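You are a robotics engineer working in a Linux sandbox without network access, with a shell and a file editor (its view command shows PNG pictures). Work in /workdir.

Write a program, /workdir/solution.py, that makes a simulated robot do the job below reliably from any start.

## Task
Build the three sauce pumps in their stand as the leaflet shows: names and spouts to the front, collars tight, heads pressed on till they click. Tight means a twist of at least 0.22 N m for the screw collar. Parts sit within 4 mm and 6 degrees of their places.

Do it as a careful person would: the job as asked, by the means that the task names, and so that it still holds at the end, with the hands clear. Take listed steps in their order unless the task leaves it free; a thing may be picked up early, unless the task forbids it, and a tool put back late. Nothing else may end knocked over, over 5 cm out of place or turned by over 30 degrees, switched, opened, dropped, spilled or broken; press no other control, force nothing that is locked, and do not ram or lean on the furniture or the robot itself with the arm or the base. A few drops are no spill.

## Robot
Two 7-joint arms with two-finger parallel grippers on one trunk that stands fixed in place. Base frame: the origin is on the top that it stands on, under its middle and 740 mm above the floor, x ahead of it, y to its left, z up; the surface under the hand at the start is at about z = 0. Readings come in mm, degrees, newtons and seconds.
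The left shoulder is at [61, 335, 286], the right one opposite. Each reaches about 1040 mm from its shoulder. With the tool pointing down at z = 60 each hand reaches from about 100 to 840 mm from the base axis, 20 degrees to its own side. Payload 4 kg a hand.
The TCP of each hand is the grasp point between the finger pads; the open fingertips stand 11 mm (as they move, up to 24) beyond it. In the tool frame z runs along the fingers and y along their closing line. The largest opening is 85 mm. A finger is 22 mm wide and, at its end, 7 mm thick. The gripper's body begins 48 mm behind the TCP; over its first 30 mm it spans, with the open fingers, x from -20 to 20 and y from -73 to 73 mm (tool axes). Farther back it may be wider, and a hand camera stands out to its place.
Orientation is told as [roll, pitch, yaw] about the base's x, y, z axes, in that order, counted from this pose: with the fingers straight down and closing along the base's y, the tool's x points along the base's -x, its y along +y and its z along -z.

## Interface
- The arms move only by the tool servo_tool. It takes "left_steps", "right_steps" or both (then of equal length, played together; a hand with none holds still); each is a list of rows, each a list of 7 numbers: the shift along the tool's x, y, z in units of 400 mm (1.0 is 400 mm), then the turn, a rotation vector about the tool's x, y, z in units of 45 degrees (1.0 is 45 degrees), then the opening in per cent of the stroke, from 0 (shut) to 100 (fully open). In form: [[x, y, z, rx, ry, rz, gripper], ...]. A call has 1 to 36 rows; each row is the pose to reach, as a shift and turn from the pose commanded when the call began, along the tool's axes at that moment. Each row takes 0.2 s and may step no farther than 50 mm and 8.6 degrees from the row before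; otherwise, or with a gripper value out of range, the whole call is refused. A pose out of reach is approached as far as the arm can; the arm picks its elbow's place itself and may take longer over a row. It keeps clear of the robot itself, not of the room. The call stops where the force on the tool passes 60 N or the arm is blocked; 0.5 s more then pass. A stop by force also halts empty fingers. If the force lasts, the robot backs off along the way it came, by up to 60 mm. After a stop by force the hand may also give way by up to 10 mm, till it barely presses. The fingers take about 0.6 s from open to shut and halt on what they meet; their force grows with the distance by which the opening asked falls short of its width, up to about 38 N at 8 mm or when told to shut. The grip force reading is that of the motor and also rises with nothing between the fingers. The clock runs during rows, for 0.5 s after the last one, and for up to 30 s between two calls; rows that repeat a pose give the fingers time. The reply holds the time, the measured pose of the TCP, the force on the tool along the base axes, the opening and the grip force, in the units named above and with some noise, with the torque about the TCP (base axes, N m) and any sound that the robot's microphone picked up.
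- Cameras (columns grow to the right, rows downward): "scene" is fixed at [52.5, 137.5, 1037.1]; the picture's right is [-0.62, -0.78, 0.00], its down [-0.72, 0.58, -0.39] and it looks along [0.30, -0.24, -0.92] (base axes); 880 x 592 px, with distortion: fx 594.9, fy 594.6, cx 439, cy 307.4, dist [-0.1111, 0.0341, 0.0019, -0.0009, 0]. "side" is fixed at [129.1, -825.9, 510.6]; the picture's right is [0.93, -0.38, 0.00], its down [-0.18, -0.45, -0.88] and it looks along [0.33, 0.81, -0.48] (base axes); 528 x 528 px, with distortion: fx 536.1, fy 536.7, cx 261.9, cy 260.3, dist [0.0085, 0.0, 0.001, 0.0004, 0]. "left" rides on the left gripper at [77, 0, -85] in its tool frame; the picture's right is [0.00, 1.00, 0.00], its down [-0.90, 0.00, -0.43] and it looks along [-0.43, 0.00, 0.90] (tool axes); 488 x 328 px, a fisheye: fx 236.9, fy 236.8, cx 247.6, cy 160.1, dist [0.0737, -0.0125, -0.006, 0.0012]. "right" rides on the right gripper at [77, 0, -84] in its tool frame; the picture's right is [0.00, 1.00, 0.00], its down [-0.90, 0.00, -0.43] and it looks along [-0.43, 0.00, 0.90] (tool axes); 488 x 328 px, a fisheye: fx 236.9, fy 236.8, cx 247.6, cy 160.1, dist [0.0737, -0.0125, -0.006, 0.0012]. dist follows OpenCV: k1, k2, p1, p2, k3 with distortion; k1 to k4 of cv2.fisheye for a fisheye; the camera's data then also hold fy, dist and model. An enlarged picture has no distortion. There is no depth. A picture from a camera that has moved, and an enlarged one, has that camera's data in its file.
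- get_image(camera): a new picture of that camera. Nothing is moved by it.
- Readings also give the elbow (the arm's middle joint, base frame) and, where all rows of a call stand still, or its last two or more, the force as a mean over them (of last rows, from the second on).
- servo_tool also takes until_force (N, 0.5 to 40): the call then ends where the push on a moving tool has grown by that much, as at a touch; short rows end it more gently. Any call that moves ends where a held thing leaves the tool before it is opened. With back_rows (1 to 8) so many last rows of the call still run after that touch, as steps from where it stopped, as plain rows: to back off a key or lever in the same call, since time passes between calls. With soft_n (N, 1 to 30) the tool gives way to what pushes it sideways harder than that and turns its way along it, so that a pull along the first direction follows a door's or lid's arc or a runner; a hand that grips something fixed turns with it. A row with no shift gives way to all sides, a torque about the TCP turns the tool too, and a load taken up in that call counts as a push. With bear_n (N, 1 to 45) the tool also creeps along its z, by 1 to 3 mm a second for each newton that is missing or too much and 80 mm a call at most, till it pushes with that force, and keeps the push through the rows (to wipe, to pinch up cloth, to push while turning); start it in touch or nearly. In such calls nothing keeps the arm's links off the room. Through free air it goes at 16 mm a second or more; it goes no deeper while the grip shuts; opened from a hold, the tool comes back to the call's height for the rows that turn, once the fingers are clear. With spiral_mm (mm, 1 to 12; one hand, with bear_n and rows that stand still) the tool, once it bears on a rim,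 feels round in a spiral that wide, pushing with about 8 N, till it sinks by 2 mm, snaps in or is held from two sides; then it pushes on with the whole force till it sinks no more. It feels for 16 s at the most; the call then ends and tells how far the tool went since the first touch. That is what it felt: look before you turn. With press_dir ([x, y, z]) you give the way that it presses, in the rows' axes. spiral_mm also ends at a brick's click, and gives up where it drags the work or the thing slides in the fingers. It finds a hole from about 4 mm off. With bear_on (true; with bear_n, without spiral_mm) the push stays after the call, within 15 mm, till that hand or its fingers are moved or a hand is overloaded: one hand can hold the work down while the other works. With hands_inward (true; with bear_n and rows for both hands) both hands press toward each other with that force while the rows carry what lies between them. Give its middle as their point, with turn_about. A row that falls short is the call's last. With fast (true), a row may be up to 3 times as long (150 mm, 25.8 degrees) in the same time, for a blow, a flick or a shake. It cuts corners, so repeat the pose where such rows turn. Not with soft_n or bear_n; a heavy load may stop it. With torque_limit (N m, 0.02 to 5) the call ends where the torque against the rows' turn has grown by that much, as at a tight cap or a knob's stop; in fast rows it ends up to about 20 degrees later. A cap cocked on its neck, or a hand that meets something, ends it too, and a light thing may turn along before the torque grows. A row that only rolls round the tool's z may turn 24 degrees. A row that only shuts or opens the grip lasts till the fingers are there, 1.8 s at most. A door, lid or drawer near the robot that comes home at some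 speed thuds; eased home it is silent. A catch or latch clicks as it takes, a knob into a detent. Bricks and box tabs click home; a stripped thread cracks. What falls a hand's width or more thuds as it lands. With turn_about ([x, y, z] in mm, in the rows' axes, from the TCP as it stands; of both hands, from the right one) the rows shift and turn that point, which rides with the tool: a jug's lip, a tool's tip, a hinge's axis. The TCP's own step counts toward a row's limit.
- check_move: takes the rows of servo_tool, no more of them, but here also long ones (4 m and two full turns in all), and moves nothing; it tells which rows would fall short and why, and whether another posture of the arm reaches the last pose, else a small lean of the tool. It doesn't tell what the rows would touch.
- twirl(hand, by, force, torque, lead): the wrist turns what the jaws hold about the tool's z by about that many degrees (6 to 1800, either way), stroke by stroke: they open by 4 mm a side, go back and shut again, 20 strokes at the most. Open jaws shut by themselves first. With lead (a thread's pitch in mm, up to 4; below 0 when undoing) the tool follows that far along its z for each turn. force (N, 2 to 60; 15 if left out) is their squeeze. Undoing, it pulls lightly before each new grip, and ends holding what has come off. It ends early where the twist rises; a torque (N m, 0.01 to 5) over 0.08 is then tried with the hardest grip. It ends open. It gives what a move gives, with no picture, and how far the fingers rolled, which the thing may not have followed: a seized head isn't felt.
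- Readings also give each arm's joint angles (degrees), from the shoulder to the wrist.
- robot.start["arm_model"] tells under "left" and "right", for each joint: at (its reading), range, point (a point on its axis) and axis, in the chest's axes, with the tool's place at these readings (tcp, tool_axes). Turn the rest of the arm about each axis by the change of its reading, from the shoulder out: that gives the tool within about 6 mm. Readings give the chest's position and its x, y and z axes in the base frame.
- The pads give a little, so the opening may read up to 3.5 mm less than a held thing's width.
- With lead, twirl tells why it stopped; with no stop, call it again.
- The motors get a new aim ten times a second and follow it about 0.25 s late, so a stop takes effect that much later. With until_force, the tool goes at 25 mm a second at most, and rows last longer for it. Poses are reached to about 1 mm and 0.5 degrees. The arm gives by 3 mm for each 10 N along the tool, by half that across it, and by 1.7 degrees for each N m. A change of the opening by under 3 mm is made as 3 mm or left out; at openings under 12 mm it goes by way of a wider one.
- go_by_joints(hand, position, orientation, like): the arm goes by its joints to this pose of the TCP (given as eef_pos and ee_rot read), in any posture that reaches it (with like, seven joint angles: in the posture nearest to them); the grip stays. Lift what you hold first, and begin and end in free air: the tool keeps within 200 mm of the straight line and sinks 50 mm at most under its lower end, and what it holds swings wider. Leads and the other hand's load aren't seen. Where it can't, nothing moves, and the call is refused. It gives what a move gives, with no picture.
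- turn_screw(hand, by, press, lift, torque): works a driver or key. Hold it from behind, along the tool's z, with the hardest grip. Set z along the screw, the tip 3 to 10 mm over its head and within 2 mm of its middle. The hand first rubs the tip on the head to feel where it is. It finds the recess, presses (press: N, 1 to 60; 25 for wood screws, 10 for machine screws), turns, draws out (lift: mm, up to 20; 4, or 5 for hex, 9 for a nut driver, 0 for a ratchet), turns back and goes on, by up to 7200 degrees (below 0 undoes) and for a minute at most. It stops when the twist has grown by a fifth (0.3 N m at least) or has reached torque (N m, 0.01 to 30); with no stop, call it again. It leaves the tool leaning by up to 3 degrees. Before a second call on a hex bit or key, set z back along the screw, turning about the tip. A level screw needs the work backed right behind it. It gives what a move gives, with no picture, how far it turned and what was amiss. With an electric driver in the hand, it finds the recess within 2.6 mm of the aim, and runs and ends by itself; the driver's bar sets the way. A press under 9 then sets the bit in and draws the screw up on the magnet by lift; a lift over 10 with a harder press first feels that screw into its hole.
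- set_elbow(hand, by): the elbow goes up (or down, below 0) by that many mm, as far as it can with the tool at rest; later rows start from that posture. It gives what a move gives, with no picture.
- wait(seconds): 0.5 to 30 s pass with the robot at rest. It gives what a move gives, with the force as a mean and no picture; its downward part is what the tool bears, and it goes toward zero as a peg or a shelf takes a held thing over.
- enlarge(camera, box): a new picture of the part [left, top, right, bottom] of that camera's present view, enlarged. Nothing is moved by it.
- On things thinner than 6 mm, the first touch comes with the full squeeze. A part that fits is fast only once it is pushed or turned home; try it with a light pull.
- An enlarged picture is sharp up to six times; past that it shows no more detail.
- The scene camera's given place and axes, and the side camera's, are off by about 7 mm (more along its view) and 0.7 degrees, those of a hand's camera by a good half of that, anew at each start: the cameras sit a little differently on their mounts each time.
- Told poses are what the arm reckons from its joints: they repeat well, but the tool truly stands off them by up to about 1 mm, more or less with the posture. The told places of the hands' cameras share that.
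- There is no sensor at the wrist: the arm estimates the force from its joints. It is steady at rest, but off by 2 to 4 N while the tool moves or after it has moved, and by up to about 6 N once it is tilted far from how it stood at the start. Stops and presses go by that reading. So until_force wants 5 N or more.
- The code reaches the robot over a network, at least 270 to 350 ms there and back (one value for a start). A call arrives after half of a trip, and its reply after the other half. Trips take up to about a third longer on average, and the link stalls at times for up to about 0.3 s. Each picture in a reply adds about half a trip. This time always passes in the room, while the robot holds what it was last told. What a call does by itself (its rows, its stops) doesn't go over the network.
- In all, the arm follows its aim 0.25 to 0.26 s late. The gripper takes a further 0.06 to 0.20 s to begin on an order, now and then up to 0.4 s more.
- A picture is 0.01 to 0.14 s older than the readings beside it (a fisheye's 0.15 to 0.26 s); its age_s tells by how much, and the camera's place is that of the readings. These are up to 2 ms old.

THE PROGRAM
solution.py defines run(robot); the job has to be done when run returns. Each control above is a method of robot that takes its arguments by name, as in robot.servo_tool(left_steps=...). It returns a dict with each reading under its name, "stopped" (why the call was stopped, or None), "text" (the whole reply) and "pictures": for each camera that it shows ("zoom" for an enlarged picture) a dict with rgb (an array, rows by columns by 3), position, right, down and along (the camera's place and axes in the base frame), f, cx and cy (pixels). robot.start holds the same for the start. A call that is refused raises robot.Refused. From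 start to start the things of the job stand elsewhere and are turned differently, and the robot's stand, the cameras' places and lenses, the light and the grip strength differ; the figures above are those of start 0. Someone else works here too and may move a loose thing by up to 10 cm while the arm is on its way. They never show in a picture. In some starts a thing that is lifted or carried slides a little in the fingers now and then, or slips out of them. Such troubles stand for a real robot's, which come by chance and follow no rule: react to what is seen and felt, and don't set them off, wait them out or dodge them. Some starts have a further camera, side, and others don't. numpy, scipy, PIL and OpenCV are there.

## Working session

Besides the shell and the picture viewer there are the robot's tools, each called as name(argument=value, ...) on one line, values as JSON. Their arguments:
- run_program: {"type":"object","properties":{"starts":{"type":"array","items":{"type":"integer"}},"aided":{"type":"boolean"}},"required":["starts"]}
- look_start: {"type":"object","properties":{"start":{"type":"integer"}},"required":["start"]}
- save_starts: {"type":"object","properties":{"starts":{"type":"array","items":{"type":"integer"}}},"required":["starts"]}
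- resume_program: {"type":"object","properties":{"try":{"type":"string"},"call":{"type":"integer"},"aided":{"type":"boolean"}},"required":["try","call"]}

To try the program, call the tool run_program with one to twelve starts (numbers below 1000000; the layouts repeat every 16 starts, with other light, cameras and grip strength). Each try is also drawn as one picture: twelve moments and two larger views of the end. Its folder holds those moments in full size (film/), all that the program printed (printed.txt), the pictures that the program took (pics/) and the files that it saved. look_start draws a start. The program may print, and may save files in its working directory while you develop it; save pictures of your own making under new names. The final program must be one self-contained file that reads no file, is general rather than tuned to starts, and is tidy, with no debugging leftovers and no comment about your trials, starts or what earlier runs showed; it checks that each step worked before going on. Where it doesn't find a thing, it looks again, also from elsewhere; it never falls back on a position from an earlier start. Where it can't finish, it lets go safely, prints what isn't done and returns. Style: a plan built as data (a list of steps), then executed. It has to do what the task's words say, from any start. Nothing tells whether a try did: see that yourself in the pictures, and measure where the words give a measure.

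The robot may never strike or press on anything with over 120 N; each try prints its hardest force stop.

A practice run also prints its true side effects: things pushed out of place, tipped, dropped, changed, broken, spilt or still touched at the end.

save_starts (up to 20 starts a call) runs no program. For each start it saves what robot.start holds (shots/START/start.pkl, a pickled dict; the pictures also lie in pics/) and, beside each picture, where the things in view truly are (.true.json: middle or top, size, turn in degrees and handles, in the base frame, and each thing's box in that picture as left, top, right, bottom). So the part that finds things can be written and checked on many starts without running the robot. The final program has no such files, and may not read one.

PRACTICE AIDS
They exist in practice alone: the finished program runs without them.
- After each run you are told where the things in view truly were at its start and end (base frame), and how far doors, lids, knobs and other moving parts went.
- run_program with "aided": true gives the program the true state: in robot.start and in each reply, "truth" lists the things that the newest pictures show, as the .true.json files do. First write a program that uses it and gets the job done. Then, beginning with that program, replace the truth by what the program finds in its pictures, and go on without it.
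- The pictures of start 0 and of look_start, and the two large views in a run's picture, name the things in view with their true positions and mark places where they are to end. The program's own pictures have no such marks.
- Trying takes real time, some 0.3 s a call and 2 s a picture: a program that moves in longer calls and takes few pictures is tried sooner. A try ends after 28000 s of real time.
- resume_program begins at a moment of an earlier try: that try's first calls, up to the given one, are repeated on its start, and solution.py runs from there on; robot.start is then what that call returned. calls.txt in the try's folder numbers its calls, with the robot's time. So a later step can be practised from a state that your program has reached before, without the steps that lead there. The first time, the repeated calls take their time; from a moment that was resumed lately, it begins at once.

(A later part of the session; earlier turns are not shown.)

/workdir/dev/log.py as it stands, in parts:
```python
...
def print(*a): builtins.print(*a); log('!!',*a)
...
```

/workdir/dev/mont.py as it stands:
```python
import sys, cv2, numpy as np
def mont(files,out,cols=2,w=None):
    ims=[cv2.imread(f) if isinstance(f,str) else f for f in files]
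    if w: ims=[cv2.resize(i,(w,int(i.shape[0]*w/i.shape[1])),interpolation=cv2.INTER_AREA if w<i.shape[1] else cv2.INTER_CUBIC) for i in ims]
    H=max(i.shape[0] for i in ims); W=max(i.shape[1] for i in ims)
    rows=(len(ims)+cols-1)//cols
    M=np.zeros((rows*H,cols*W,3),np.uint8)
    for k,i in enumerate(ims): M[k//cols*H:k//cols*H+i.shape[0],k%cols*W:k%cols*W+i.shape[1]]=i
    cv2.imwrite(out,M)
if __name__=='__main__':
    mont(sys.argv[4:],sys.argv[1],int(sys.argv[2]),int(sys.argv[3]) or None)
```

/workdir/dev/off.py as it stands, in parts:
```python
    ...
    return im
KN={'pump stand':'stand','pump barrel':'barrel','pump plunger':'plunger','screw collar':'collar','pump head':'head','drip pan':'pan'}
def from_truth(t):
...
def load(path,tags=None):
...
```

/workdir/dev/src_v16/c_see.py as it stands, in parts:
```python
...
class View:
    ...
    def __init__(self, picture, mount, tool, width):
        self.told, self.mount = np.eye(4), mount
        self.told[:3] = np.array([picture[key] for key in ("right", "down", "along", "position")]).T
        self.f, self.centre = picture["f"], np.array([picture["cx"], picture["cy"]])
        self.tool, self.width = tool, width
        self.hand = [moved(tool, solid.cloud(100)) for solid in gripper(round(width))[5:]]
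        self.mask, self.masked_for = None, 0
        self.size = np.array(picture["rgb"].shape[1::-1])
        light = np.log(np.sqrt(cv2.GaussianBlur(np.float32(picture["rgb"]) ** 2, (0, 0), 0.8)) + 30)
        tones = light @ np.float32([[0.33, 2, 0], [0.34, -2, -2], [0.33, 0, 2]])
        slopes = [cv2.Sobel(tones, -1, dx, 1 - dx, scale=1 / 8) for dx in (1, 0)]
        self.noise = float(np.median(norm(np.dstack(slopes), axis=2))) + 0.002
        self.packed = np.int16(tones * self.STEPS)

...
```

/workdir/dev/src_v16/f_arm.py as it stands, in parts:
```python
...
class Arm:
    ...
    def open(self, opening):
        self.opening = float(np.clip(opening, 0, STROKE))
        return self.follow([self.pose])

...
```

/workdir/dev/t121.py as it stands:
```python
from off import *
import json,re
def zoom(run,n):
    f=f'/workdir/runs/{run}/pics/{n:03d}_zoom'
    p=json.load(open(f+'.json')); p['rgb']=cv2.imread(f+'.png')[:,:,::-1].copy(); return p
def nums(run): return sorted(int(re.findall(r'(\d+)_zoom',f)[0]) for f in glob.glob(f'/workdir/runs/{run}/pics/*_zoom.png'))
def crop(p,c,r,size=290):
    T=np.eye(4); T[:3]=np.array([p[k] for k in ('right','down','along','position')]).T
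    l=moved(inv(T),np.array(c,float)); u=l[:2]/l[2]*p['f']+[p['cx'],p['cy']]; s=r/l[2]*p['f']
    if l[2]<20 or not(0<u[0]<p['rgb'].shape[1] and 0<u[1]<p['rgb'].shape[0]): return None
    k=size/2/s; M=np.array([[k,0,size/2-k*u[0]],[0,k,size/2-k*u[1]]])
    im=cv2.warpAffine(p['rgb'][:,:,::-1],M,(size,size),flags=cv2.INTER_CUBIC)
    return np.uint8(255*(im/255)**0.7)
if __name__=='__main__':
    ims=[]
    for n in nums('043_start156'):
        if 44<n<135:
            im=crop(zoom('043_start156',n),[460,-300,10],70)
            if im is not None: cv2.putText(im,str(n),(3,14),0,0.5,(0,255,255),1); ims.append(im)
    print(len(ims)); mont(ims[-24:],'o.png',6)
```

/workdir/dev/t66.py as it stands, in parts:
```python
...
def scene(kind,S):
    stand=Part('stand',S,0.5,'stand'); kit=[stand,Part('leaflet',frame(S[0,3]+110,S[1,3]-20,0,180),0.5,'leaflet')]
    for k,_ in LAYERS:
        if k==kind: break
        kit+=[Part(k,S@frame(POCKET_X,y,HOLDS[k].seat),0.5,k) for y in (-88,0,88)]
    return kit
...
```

```bash
cd /workdir/dev && cat > t129.py <<'EOF'
import sys,glob,json,cv2,numpy as np
from mont import mont
ST={13:(432,-211),14:(394,-519),15:(435,35),0:(452,-25),1:(414,-355),2:(454,-32),3:(399,-124),4:(380,-45),5:(448,25),6:(448,30)}
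for n in range(16):
    if n not in ST:
        for f in glob.glob(f'/workdir/shots/{n}/pics/*scene*.true.json'):
            t=json.load(open(f)); t=t if isinstance(t,list) else t.get('things',t)
            c=[x for x in t if x['name']=='pump stand']
            if c: ST[n]=tuple((c[0].get('centre') or c[0].get('middle'))[:2])
ims=[]
for d in sorted(glob.glob(f'/workdir/runs/{sys.argv[1]}_start*')):
    n=int(d.split('start')[-1]); im=cv2.imread(glob.glob(d+'/film/11_*.png')[0])
    js=glob.glob(d+'/pics/*scene.json')+glob.glob(f'/workdir/shots/{n%16}/pics/*scene.json')
    p=json.load(open(js[0])); v=np.array([*ST[n%16],60])-p['position']
    l=np.array([v@p[k] for k in ('right','down','along')]); u=(l[:2]/l[2]*p['f']+[p['cx'],p['cy']])*im.shape[1]/880
    k=1.6*880/im.shape[1]; M=np.array([[k,0,200-k*u[0]],[0,k,170-k*u[1]]])
    c=cv2.warpAffine(im,M,(400,340),flags=cv2.INTER_CUBIC); cv2.putText(c,str(n),(4,18),0,0.6,(0,255,255),2); ims.append(c)
print(im.shape); mont(ims,'o.png',4)
EOF
python3 t129.py 050
```

```text
(400, 640, 3)
```

View /workdir/dev/o.png

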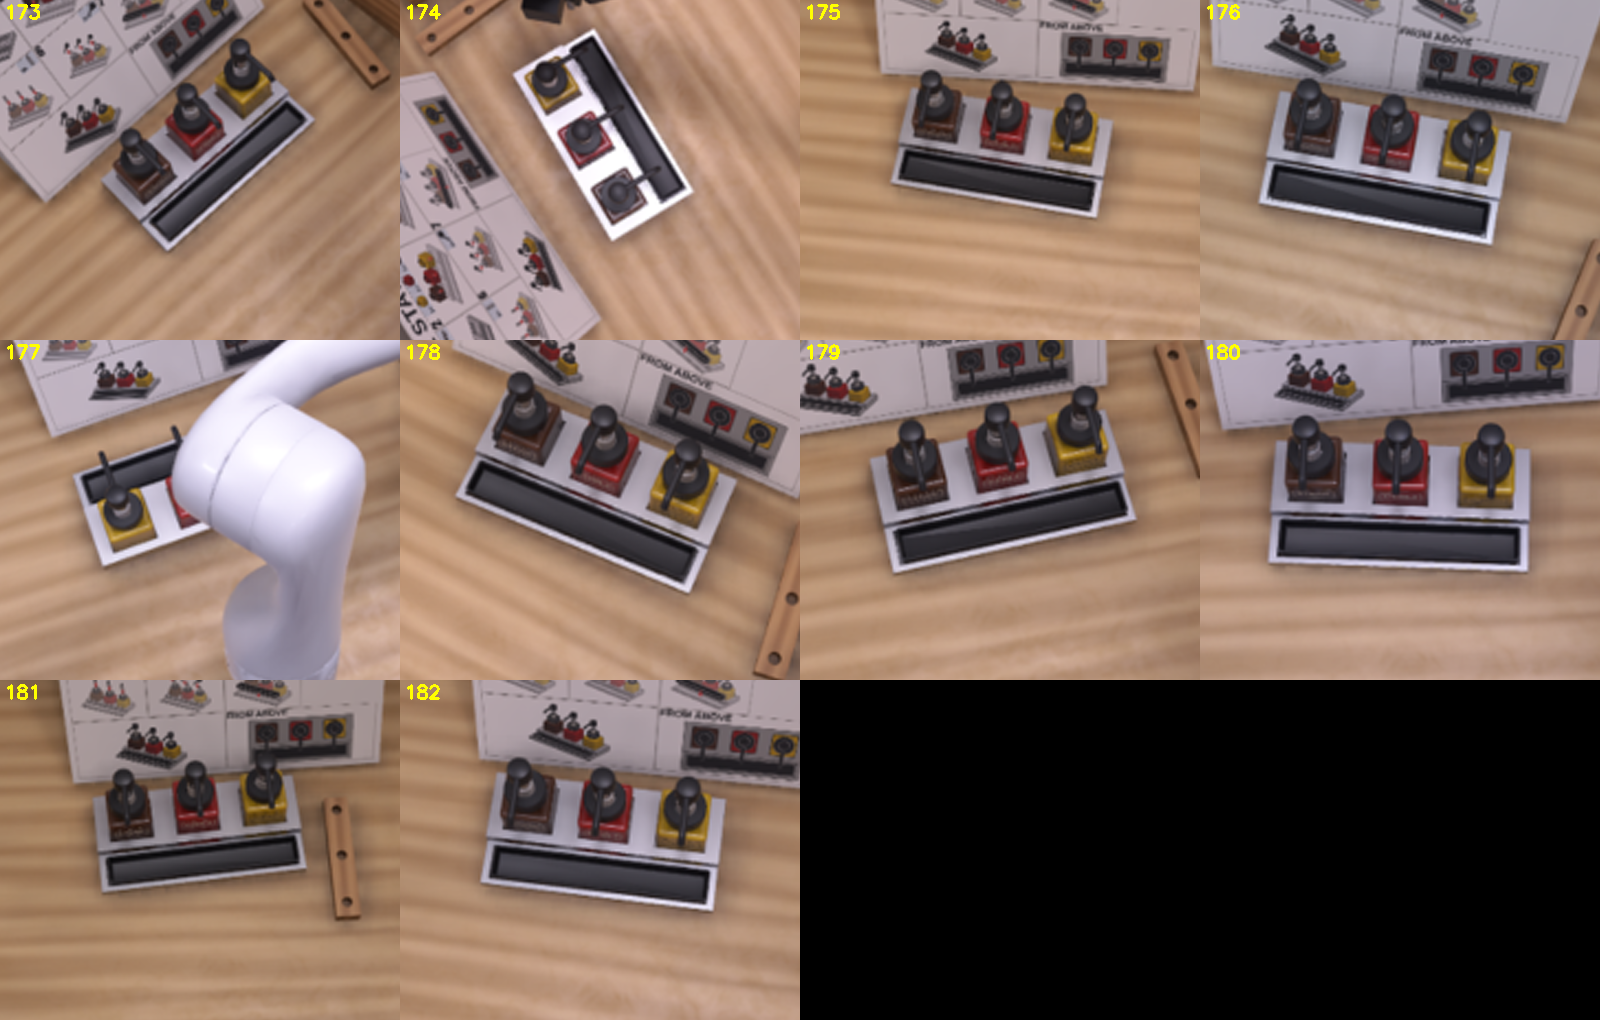

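```bash
cd /workdir && sed -n 1,3p runs/050_start180/calls.txt | cut -c1-250; grep -n twirl runs/050_start180/calls.txt | cut -c1-300; for d in runs/050_*; do echo $d twirl $(grep -c twirl $d/calls.txt) heard $(grep -ci "snap\|click" $d/calls.txt) thud $(grep -ci thud $d/calls.txt); done; sed -n 70,135p runs/050_start180/calls.txt | cut -c1-170
```

```text
1 1.5 s servo_tool
2 2.9 s servo_tool
3 5.3 s servo_tool
351:351 922.2 s twirl
380:380 1021.4 s twirl
407:407 1122.5 s twirl
runs/050_start173 twirl 3 heard 0 thud 0
runs/050_start174 twirl 3 heard 0 thud 0
runs/050_start175 twirl 3 heard 0 thud 0
runs/050_start176 twirl 3 heard 0 thud 0
runs/050_start177 twirl 3 heard 0 thud 0
runs/050_start178 twirl 3 heard 0 thud 0
runs/050_start179 twirl 3 heard 0 thud 0
runs/050_start180 twirl 3 heard 0 thud 0
runs/050_start181 twirl 3 heard 0 thud 0
runs/050_start182 twirl 3 heard 0 thud 0
70 154.9 s servo_tool
71 155.3 s enlarge
72 155.8 s enlarge
73 158.7 s servo_tool
74 160.0 s set_elbow
75 160.4 s enlarge
76 160.9 s enlarge
77 194.3 s servo_tool
78 196.0 s set_elbow
79 196.3 s enlarge
80 198.1 s servo_tool
81 198.4 s enlarge
82 201.5 s servo_tool
83 202.6 s servo_tool
84 205.0 s servo_tool
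85 206.3 s servo_tool
86 207.8 s servo_tool
87 209.1 s servo_tool
88 217.4 s servo_tool
89 221.7 s servo_tool
90 222.1 s enlarge
91 225.6 s servo_tool
92 225.9 s enlarge
93 235.6 s servo_tool
94 243.7 s servo_tool
95 244.0 s enlarge
96 252.5 s servo_tool
97 257.0 s servo_tool
98 257.3 s enlarge
99 257.8 s enlarge
100 262.1 s servo_tool
101 262.5 s enlarge
102 263.0 s enlarge
103 268.2 s servo_tool
104 269.7 s set_elbow
105 270.1 s enlarge
106 270.5 s enlarge
107 306.1 s servo_tool
108 308.8 s servo_tool
109 309.2 s enlarge
110 313.0 s servo_tool
111 313.4 s enlarge
112 326.9 s servo_tool
113 327.2 s enlarge
114 329.0 s servo_tool
115 329.4 s enlarge
116 332.6 s servo_tool
117 333.6 s servo_tool
118 334.7 s servo_tool
119 335.9 s servo_tool
120 337.0 s servo_tool
121 339.1 s servo_tool
122 341.0 s servo_tool
123 347.5 s servo_tool
124 347.8 s enlarge
125 350.8 s servo_tool
126 351.8 s servo_tool
127 352.9 s servo_tool
128 353.9 s servo_tool
129 354.9 s servo_tool
130 356.4 s servo_tool
131 357.7 s servo_tool
132 359.0 s servo_tool
133 378.0 s servo_tool
134 379.6 s set_elbow
135 385.4 s servo_tool
```

```bash
cd /workdir/dev && cat > t130.py <<'EOF'
from t121 import *
run='050_start180'
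calls=[int(l.split()[0]) for l in open(f'/workdir/runs/{run}/calls.txt') if 'enlarge' in l]
ims=[]
for c,n in zip(calls,nums(run)):
    if c in (79,81,90,92,95,98,101,105,109,111,113,115):
        p=zoom(run,n); im=p['rgb'][:,:,::-1]; im=cv2.resize(im,(380,380),interpolation=cv2.INTER_AREA); im=np.uint8(255*(im/255)**0.8)
        cv2.putText(im,'%d %s'%(c,np.round(p['position'])),(3,14),0,0.5,(0,255,255),1); ims.append(im)
mont(ims,'o.png',4)
EOF
python3 t130.py
```

```text
(no output)
```

View /workdir/dev/o.png

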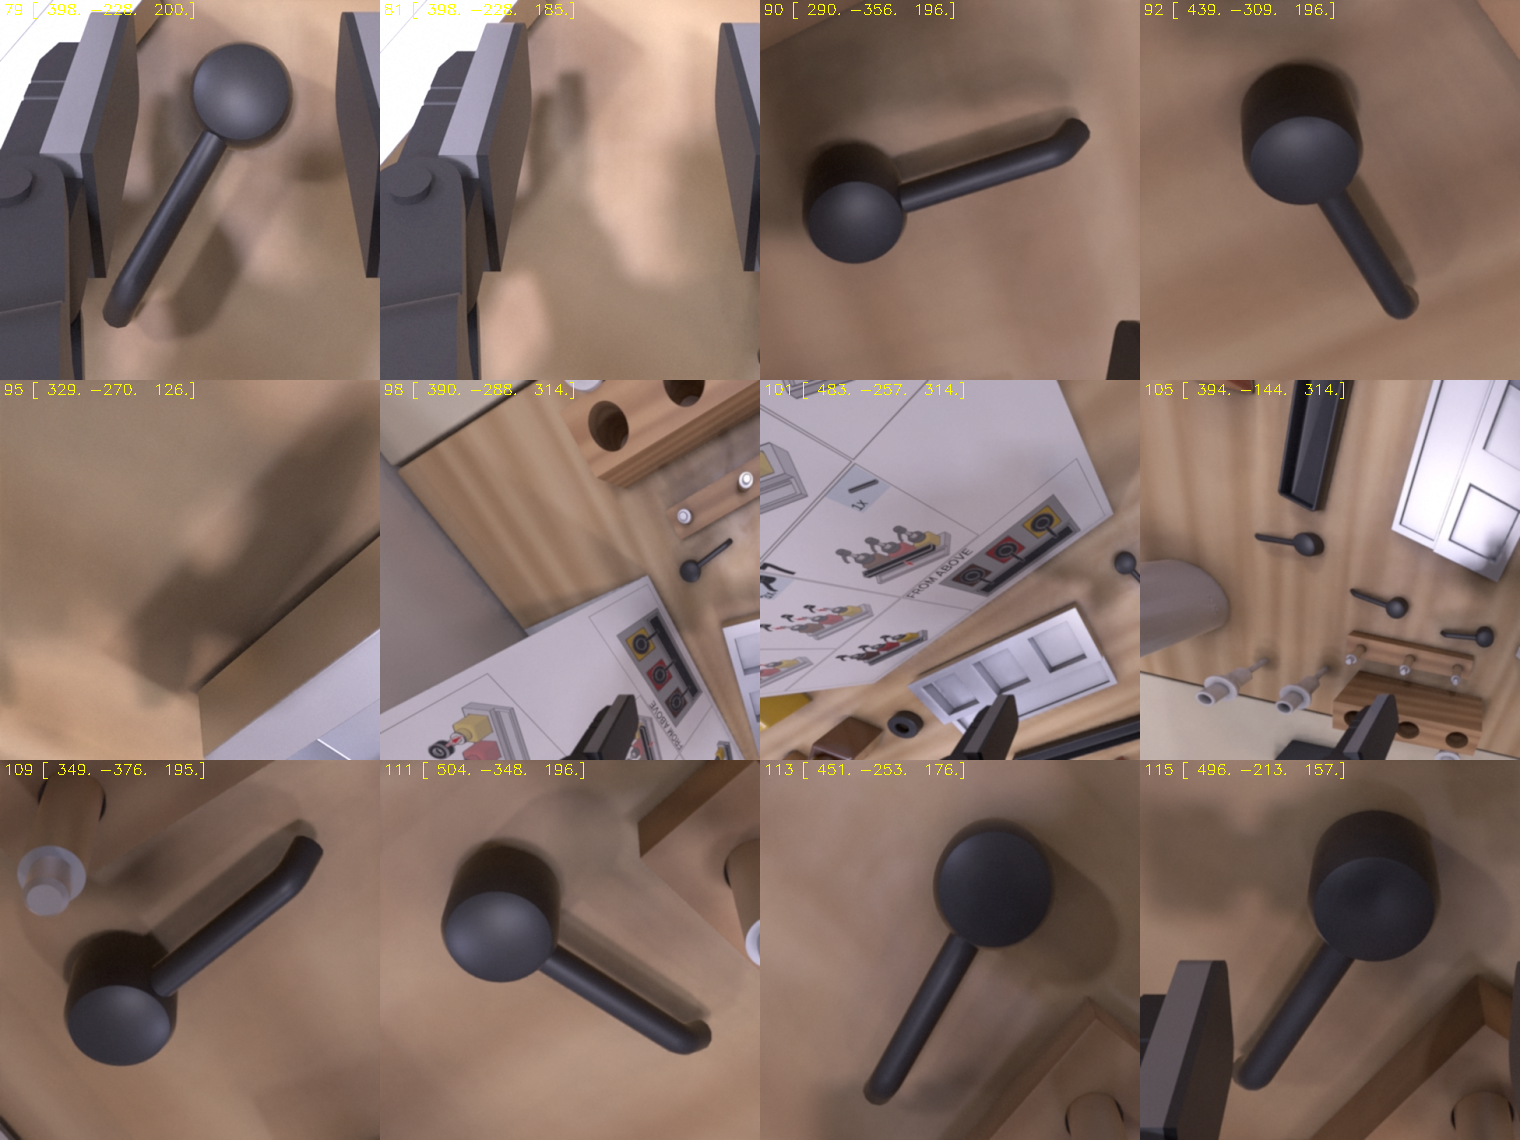

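run_program(starts=[183,184,185,186,187,188])

```text
start 183: the program ran to its end; ended at 1397 s after 641 calls; force stops 0; side effects: none; picture: runs/051_start183/film.png
truly, at the start (base frame, mm): pump stand middle [376.0, -459.0, 13.0], turned -89.0 degrees; steak crock middle [466.0, -113.0, 39.0], turned 70.0 degrees; pump barrel middle [137.0, -446.0, 45.0], turned 2.0 degrees; pump plunger middle [289.0, -733.0, 30.0], turned -92.0 degrees; chili crock middle [333.0, -274.0, 39.0], turned -79.0 degrees; pump barrel middle [198.0, -773.0, 45.0], turned 55.0 degrees; pump plunger middle [355.0, -735.0, 30.0], turned -92.0 degrees; mustard crock middle [427.0, -250.0, 39.0], turned -54.0 degrees; pump barrel middle [519.0, -807.0, 45.0], turned -27.0 degrees; pump plunger middle [421.0, -737.0, 30.0], turned -92.0 degrees; drip pan middle [231.0, -481.0, 9.0], turned -87.0 degrees; screw collar middle [332.0, -139.0, 9.0], turned -102.0 degrees; pump head middle [221.0, -660.0, 11.0], turned -107.0 degrees; screw collar middle [226.0, -243.0, 9.0], turned -96.0 degrees; pump head middle [328.0, -639.0, 11.0], turned -73.0 degrees; screw collar middle [141.0, -228.0, 9.0], turned -66.0 degrees
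truly, at the end (base frame, mm): pump stand middle [376.0, -459.0, 13.0], turned -89.0 degrees; steak crock middle [399.0, -370.0, 47.0], turned -88.0 degrees; pump barrel middle [399.0, -370.0, 63.0], turned 92.0 degrees; pump plunger middle [405.0, -547.0, 113.0], turned -28.0 degrees; chili crock middle [401.0, -458.0, 47.0], turned -88.0 degrees; pump barrel middle [402.0, -459.0, 63.0], turned -3.0 degrees; pump plunger middle [399.0, -370.0, 113.0], turned -13.0 degrees; mustard crock middle [404.0, -547.0, 47.0], turned -89.0 degrees; pump barrel middle [404.0, -547.0, 63.0], turned -115.0 degrees; pump plunger middle [402.0, -458.0, 113.0], turned -13.0 degrees; drip pan middle [337.0, -458.0, 15.0], turned -88.0 degrees; screw collar middle [401.0, -458.0, 84.0], turned 129.0 degrees; pump head middle [381.0, -548.0, 142.0], turned -89.0 degrees; screw collar middle [399.0, -370.0, 84.0], turned 62.0 degrees; pump head middle [375.0, -371.0, 141.0], turned -89.0 degrees; screw collar middle [404.0, -547.0, 84.0], turned 166.0 degrees
All three pumps are built.

start 184: the program ran to its end; ended at 1541 s after 674 calls; force stops 0; side effects: none; picture: runs/051_start184/film.png
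truly, at the start (base frame, mm): pump stand middle [415.0, -525.0, 13.0], turned -90.0 degrees; steak crock middle [542.0, -153.0, 39.0], turned 96.0 degrees; pump barrel middle [265.0, -864.0, 45.0], turned 64.0 degrees; pump plunger middle [396.0, -793.0, 30.0], turned -89.0 degrees; chili crock middle [157.0, -394.0, 39.0], turned -80.0 degrees; pump barrel middle [209.0, -708.0, 45.0], turned 63.0 degrees; pump plunger middle [462.0, -792.0, 30.0], turned -89.0 degrees; mustard crock middle [469.0, -321.0, 39.0], turned -53.0 degrees; pump barrel middle [330.0, -905.0, 45.0], turned 14.0 degrees; pump plunger middle [528.0, -791.0, 30.0], turned -89.0 degrees; drip pan middle [208.0, -546.0, 9.0], turned -134.0 degrees; screw collar middle [338.0, -292.0, 9.0], turned -180.0 degrees; pump head middle [323.0, -758.0, 11.0], turned -1.0 degrees; screw collar middle [304.0, -369.0, 9.0], turned 86.0 degrees; pump head middle [407.0, -712.0, 11.0], turned 62.0 degrees; screw collar middle [337.0, -189.0, 9.0], turned 63.0 degrees
truly, at the end (base frame, mm): pump stand middle [415.0, -525.0, 13.0], turned -90.0 degrees; steak crock middle [441.0, -437.0, 47.0], turned -89.0 degrees; pump barrel middle [442.0, -525.0, 63.0], turned -9.0 degrees; pump plunger middle [442.0, -437.0, 113.0], turned -15.0 degrees; chili crock middle [442.0, -525.0, 47.0], turned -89.0 degrees; pump barrel middle [441.0, -437.0, 63.0], turned 58.0 degrees; pump plunger middle [442.0, -524.0, 113.0], turned -31.0 degrees; mustard crock middle [441.0, -613.0, 47.0], turned -90.0 degrees; pump barrel middle [441.0, -613.0, 63.0], turned 150.0 degrees; pump plunger middle [442.0, -613.0, 113.0], turned 163.0 degrees; drip pan middle [375.0, -524.0, 15.0], turned 90.0 degrees; screw collar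 middle [442.0, -525.0, 84.0], turned -115.0 degrees; pump head middle [418.0, -613.0, 142.0], turned -91.0 degrees; screw collar middle [441.0, -437.0, 84.0], turned -88.0 degrees; pump head middle [418.0, -437.0, 141.0], turned -90.0 degrees; screw collar middle [441.0, -613.0, 84.0], turned -147.0 degrees
chili crock: its name can't be made out where it stood
mustard collar: the fingers did not close on it
mustard collar: it is not where it was
All three pumps are built.

start 185: the program ran to its end; ended at 2510 s after 881 calls; force stops 0; side effects: none; picture: runs/051_start185/film.png
truly, at the start (base frame, mm): pump stand middle [455.0, -472.0, 13.0], turned -90.0 degrees; steak crock middle [567.0, -68.0, 39.0], turned -115.0 degrees; pump barrel middle [127.0, -656.0, 45.0], turned -28.0 degrees; pump plunger middle [322.0, -701.0, 30.0], turned -92.0 degrees; chili crock middle [450.0, -243.0, 39.0], turned -86.0 degrees; pump barrel middle [599.0, -759.0, 45.0], turned 24.0 degrees; pump plunger middle [388.0, -704.0, 30.0], turned -92.0 degrees; mustard crock middle [563.0, -180.0, 39.0], turned -156.0 degrees; pump barrel middle [518.0, -749.0, 45.0], turned -159.0 degrees; pump plunger middle [454.0, -706.0, 30.0], turned -92.0 degrees; drip pan middle [216.0, -473.0, 9.0], turned 32.0 degrees; screw collar middle [384.0, -106.0, 9.0], turned -117.0 degrees; pump head middle [237.0, -651.0, 11.0], turned -115.0 degrees; screw collar middle [333.0, -277.0, 9.0], turned 108.0 degrees; pump head middle [372.0, -640.0, 11.0], turned -94.0 degrees; screw collar middle [191.0, -242.0, 9.0], turned -102.0 degrees
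truly, at the end (base frame, mm): pump stand middle [455.0, -471.0, 13.0], turned -90.0 degrees; steak crock middle [482.0, -384.0, 47.0], turned -90.0 degrees; pump barrel middle [482.0, -560.0, 63.0], turned -89.0 degrees; pump plunger middle [482.0, -560.0, 113.0], turned -31.0 degrees; chili crock middle [481.0, -472.0, 47.0], turned -90.0 degrees; pump barrel middle [481.0, -471.0, 63.0], turned -79.0 degrees; pump plunger middle [481.0, -472.0, 113.0], turned -15.0 degrees; mustard crock middle [482.0, -560.0, 47.0], turned -90.0 degrees; pump barrel middle [482.0, -384.0, 63.0], turned 127.0 degrees; pump plunger middle [482.0, -385.0, 113.0], turned 9.0 degrees; drip pan middle [416.0, -470.0, 15.0], turned -90.0 degrees; screw collar middle [482.0, -560.0, 84.0], turned 36.0 degrees; pump head middle [458.0, -560.0, 141.0], turned -91.0 degrees; screw collar middle [482.0, -384.0, 84.0], turned -13.0 degrees; pump head middle [457.0, -472.0, 141.0], turned -90.0 degrees; screw collar middle [481.0, -472.0, 84.0], turned 160.0 degrees
drip pan: it slipped from the fingers
drip pan: it does not come to lie handily
drip pan: it slipped from the fingers
drip pan: it is not where it was
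All three pumps are built.

start 186: the program ran to its end; ended at 1369 s after 602 calls; force stops 0; side effects: none; picture: runs/051_start186/film.png
truly, at the start (base frame, mm): pump stand middle [395.0, -400.0, 13.0], turned -94.0 degrees; steak crock middle [484.0, -87.0, 39.0], turned -54.0 degrees; pump barrel middle [244.0, -490.0, 45.0], turned -66.0 degrees; pump plunger middle [339.0, -689.0, 30.0], turned -86.0 degrees; chili crock middle [386.0, -201.0, 39.0], turned -69.0 degrees; pump barrel middle [346.0, -805.0, 45.0], turned 72.0 degrees; pump plunger middle [405.0, -684.0, 30.0], turned -86.0 degrees; mustard crock middle [355.0, -30.0, 39.0], turned -166.0 degrees; pump barrel middle [606.0, -728.0, 45.0], turned -90.0 degrees; pump plunger middle [471.0, -679.0, 30.0], turned -86.0 degrees; drip pan middle [172.0, -403.0, 9.0], turned 93.0 degrees; screw collar middle [387.0, -119.0, 9.0], turned -72.0 degrees; pump head middle [245.0, -585.0, 11.0], turned 27.0 degrees; screw collar middle [255.0, -233.0, 9.0], turned 27.0 degrees; pump head middle [328.0, -593.0, 11.0], turned -73.0 degrees; screw collar middle [156.0, -136.0, 9.0], turned -56.0 degrees
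truly, at the end (base frame, mm): pump stand middle [395.0, -400.0, 13.0], turned -94.0 degrees; steak crock middle [427.0, -314.0, 47.0], turned -94.0 degrees; pump barrel middle [426.0, -314.0, 63.0], turned -30.0 degrees; pump plunger middle [414.0, -490.0, 113.0], turned -19.0 degrees; chili crock middle [421.0, -402.0, 47.0], turned -93.0 degrees; pump barrel middle [414.0, -490.0, 63.0], turned -19.0 degrees; pump plunger middle [426.0, -314.0, 113.0], turned -4.0 degrees; mustard crock middle [414.0, -490.0, 47.0], turned -94.0 degrees; pump barrel middle [421.0, -402.0, 63.0], turned 52.0 degrees; pump plunger middle [420.0, -402.0, 113.0], turned -4.0 degrees; drip pan middle [356.0, -396.0, 15.0], turned 86.0 degrees; screw collar middle [421.0, -402.0, 84.0], turned 48.0 degrees; pump head middle [390.0, -488.0, 141.0], turned -95.0 degrees; screw collar middle [427.0, -314.0, 84.0], turned 152.0 degrees; pump head middle [402.0, -312.0, 141.0], turned -95.0 degrees; screw collar middle [414.0, -490.0, 84.0], turned -160.0 degrees
All three pumps are built.

start 187: the program ran to its end; ended at 1385 s after 616 calls; force stops 0; side effects: none; picture: runs/051_start187/film.png
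truly, at the start (base frame, mm): pump stand middle [418.0, -26.0, 13.0], turned -88.0 degrees; steak crock middle [242.0, 370.0, 39.0], turned 150.0 degrees; pump barrel middle [278.0, -286.0, 45.0], turned -161.0 degrees; pump plunger middle [345.0, -291.0, 30.0], turned -88.0 degrees; chili crock middle [376.0, 191.0, 39.0], turned -114.0 degrees; pump barrel middle [620.0, -363.0, 45.0], turned -63.0 degrees; pump plunger middle [411.0, -288.0, 30.0], turned -88.0 degrees; mustard crock middle [478.0, 168.0, 39.0], turned 83.0 degrees; pump barrel middle [601.0, -277.0, 45.0], turned -66.0 degrees; pump plunger middle [477.0, -285.0, 30.0], turned -88.0 degrees; drip pan middle [172.0, -50.0, 9.0], turned -62.0 degrees; screw collar middle [432.0, 293.0, 9.0], turned -38.0 degrees; pump head middle [273.0, -202.0, 11.0], turned -85.0 degrees; screw collar middle [188.0, 126.0, 9.0], turned -66.0 degrees; pump head middle [399.0, -211.0, 11.0], turned -96.0 degrees; screw collar middle [258.0, 266.0, 9.0], turned -75.0 degrees
truly, at the end (base frame, mm): pump stand middle [418.0, -26.0, 13.0], turned -88.0 degrees; steak crock middle [440.0, 63.0, 47.0], turned -87.0 degrees; pump barrel middle [440.0, 63.0, 63.0], turned 145.0 degrees; pump plunger middle [447.0, -113.0, 113.0], turned -134.0 degrees; chili crock middle [443.0, -25.0, 47.0], turned -87.0 degrees; pump barrel middle [448.0, -113.0, 63.0], turned -151.0 degrees; pump plunger middle [440.0, 62.0, 113.0], turned -132.0 degrees; mustard crock middle [447.0, -113.0, 47.0], turned -87.0 degrees; pump barrel middle [443.0, -25.0, 63.0], turned 71.0 degrees; pump plunger middle [443.0, -24.0, 113.0], turned -148.0 degrees; drip pan middle [380.0, -28.0, 15.0], turned -88.0 degrees; screw collar middle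 [443.0, -25.0, 84.0], turned -155.0 degrees; pump head middle [423.0, -114.0, 141.0], turned -88.0 degrees; screw collar middle [440.0, 63.0, 84.0], turned -164.0 degrees; pump head middle [416.0, 61.0, 141.0], turned -87.0 degrees; screw collar middle [447.0, -113.0, 84.0], turned -158.0 degrees
All three pumps are built.

start 188: the program ran to its end; ended at 1368 s after 635 calls; force stops 0; side effects: none; picture: runs/051_start188/film.png
truly, at the start (base frame, mm): pump stand middle [404.0, -123.0, 13.0], turned -91.0 degrees; steak crock middle [471.0, 214.0, 39.0], turned -117.0 degrees; pump barrel middle [204.0, -170.0, 45.0], turned -77.0 degrees; pump plunger middle [386.0, -391.0, 30.0], turned -84.0 degrees; chili crock middle [178.0, -36.0, 39.0], turned -11.0 degrees; pump barrel middle [544.0, -511.0, 45.0], turned -72.0 degrees; pump plunger middle [451.0, -384.0, 30.0], turned -84.0 degrees; mustard crock middle [590.0, 202.0, 39.0], turned 23.0 degrees; pump barrel middle [214.0, -427.0, 45.0], turned -156.0 degrees; pump plunger middle [517.0, -376.0, 30.0], turned -84.0 degrees; drip pan middle [288.0, -106.0, 9.0], turned -92.0 degrees; screw collar middle [413.0, 102.0, 9.0], turned 113.0 degrees; pump head middle [236.0, -285.0, 11.0], turned -114.0 degrees; screw collar middle [236.0, 80.0, 9.0], turned -93.0 degrees; pump head middle [380.0, -294.0, 11.0], turned -92.0 degrees; screw collar middle [320.0, 127.0, 9.0], turned 56.0 degrees
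truly, at the end (base frame, mm): pump stand middle [404.0, -123.0, 13.0], turned -91.0 degrees; steak crock middle [431.0, -36.0, 47.0], turned -90.0 degrees; pump barrel middle [430.0, -36.0, 63.0], turned -105.0 degrees; pump plunger middle [431.0, -123.0, 113.0], turned 29.0 degrees; chili crock middle [430.0, -124.0, 47.0], turned -90.0 degrees; pump barrel middle [430.0, -212.0, 63.0], turned -164.0 degrees; pump plunger middle [430.0, -37.0, 113.0], turned 44.0 degrees; mustard crock middle [430.0, -211.0, 47.0], turned -89.0 degrees; pump barrel middle [430.0, -123.0, 63.0], turned -157.0 degrees; pump plunger middle [429.0, -212.0, 113.0], turned 14.0 degrees; drip pan middle [364.0, -124.0, 15.0], turned -91.0 degrees; screw collar middle [431.0, -36.0, 84.0], turned -34.0 degrees; pump head middle [405.0, -211.0, 141.0], turned -91.0 degrees; screw collar middle [430.0, -124.0, 84.0], turned -149.0 degrees; pump head middle [406.0, -36.0, 141.0], turned -90.0 degrees; screw collar middle [430.0, -211.0, 84.0], turned 2.0 degrees
All three pumps are built.
```

```bash
cd /workdir/dev && python3 t129.py 051; cd .. && cmp solution.py dev/solution_v16.py && cmp solution.py runs/051_start188/solution.py && echo same; sed -n 1,22p solution.py; grep -n "print(" solution.py; grep -n -i "trial\|start [0-9]\|earlier run\|layout" solution.py
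```

```text
(400, 640, 3)
same
"""Builds the three sauce pumps in their stand, as the leaflet shows.

The hand cameras survey the table and fit edge models of the parts to what they see. The
job is a list of steps, one for each part; a step looks again at its part and its place,
picks an arm and a grasp, sets the part in and checks the result by touch and by sight.
Lengths are in mm, angles in degrees, and poses are 4 x 4 matrices in the base frame.
"""
import itertools
from contextlib import suppress
from dataclasses import dataclass, replace
from functools import lru_cache

import cv2
import numpy as np
from scipy import fft, ndimage
from scipy.spatial.transform import Rotation

inv = np.linalg.inv
norm = np.linalg.norm


# ------------------------------------------------------------------------------ geometry
1576:                print(f"{title}: {setback}")
1814:            print(f"{step}: it stops {left():.0f} mm over its seat")
2005:    print("Not done: " + ", ".join(map(str, todo)) if todo else "All three pumps are built.")
1798:        for trial in range(3):
1805:            self.mend_grasp(arm, 0.4 if trial else 1)
```

View /workdir/dev/o.png

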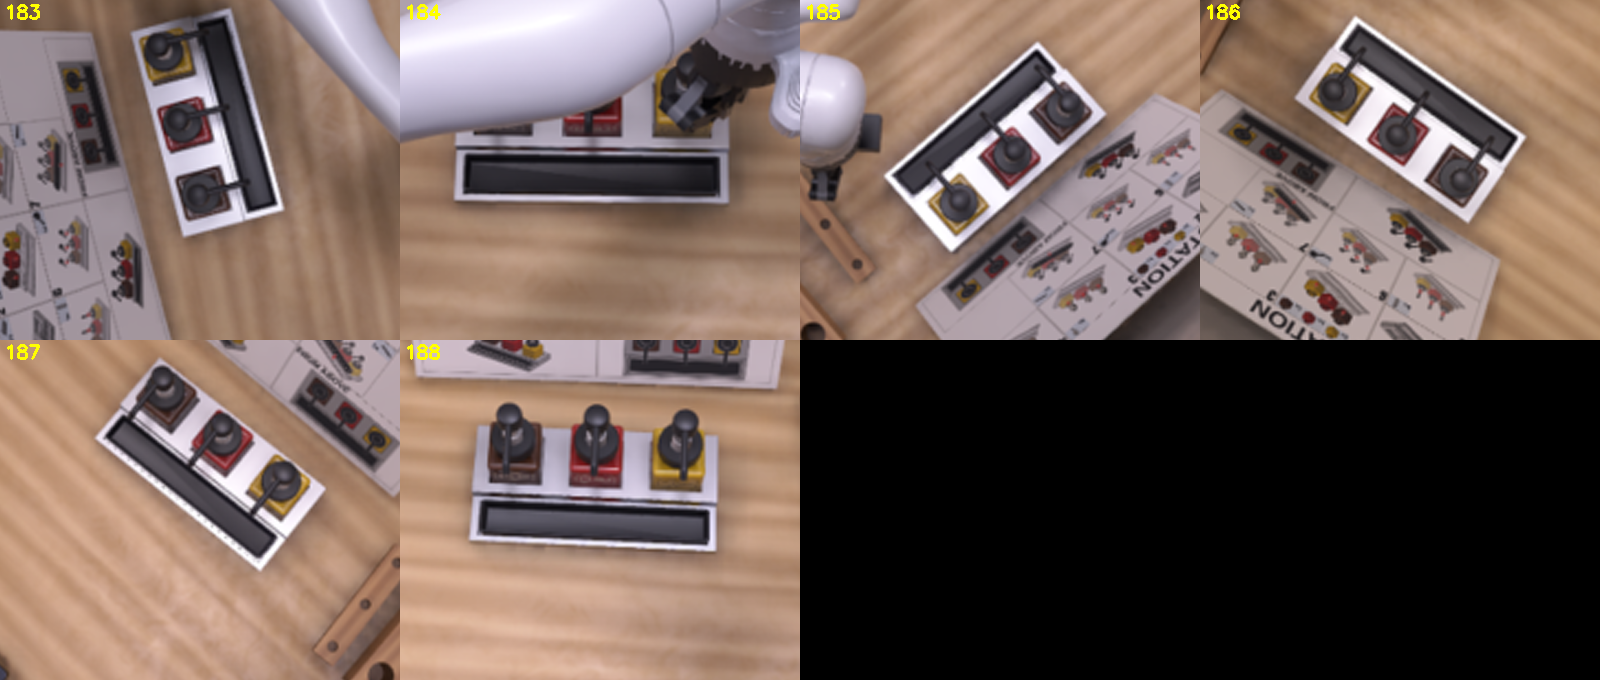

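```bash
cd /workdir/dev && cat > t131.py <<'EOF'
from t121 import *
run='051_start184'; ims=[]
for n in nums(run)[-22:]:
    im=crop(zoom(run,n),[425,-525,138],75,380)
    if im is not None: cv2.putText(im,str(n),(3,14),0,0.5,(0,255,255),1); ims.append(im)
print(len(ims),nums(run)[-1]); mont(ims[-4:],'o.png',4)
EOF
python3 t131.py
```

```text
6 727
```

View /workdir/dev/o.png

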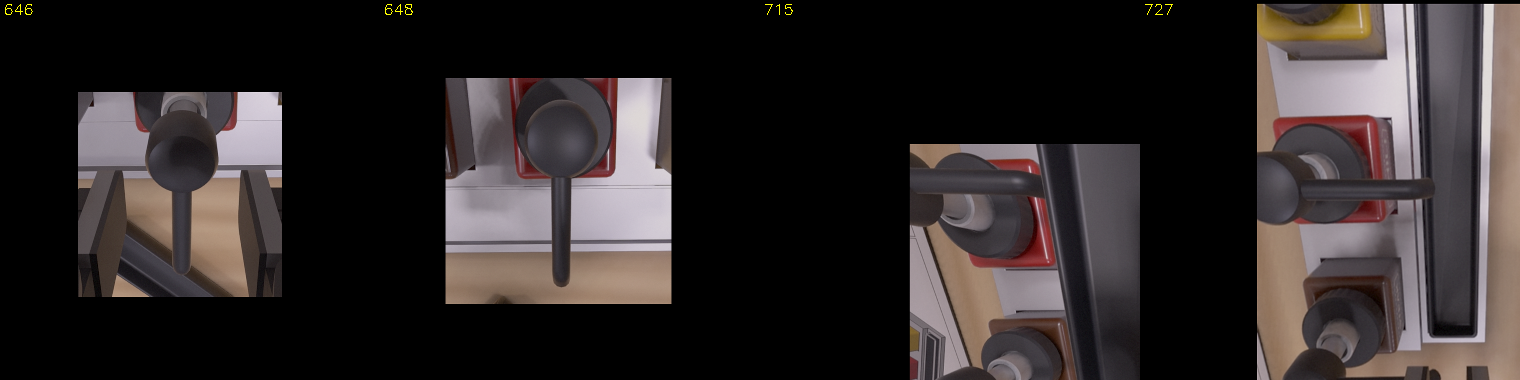

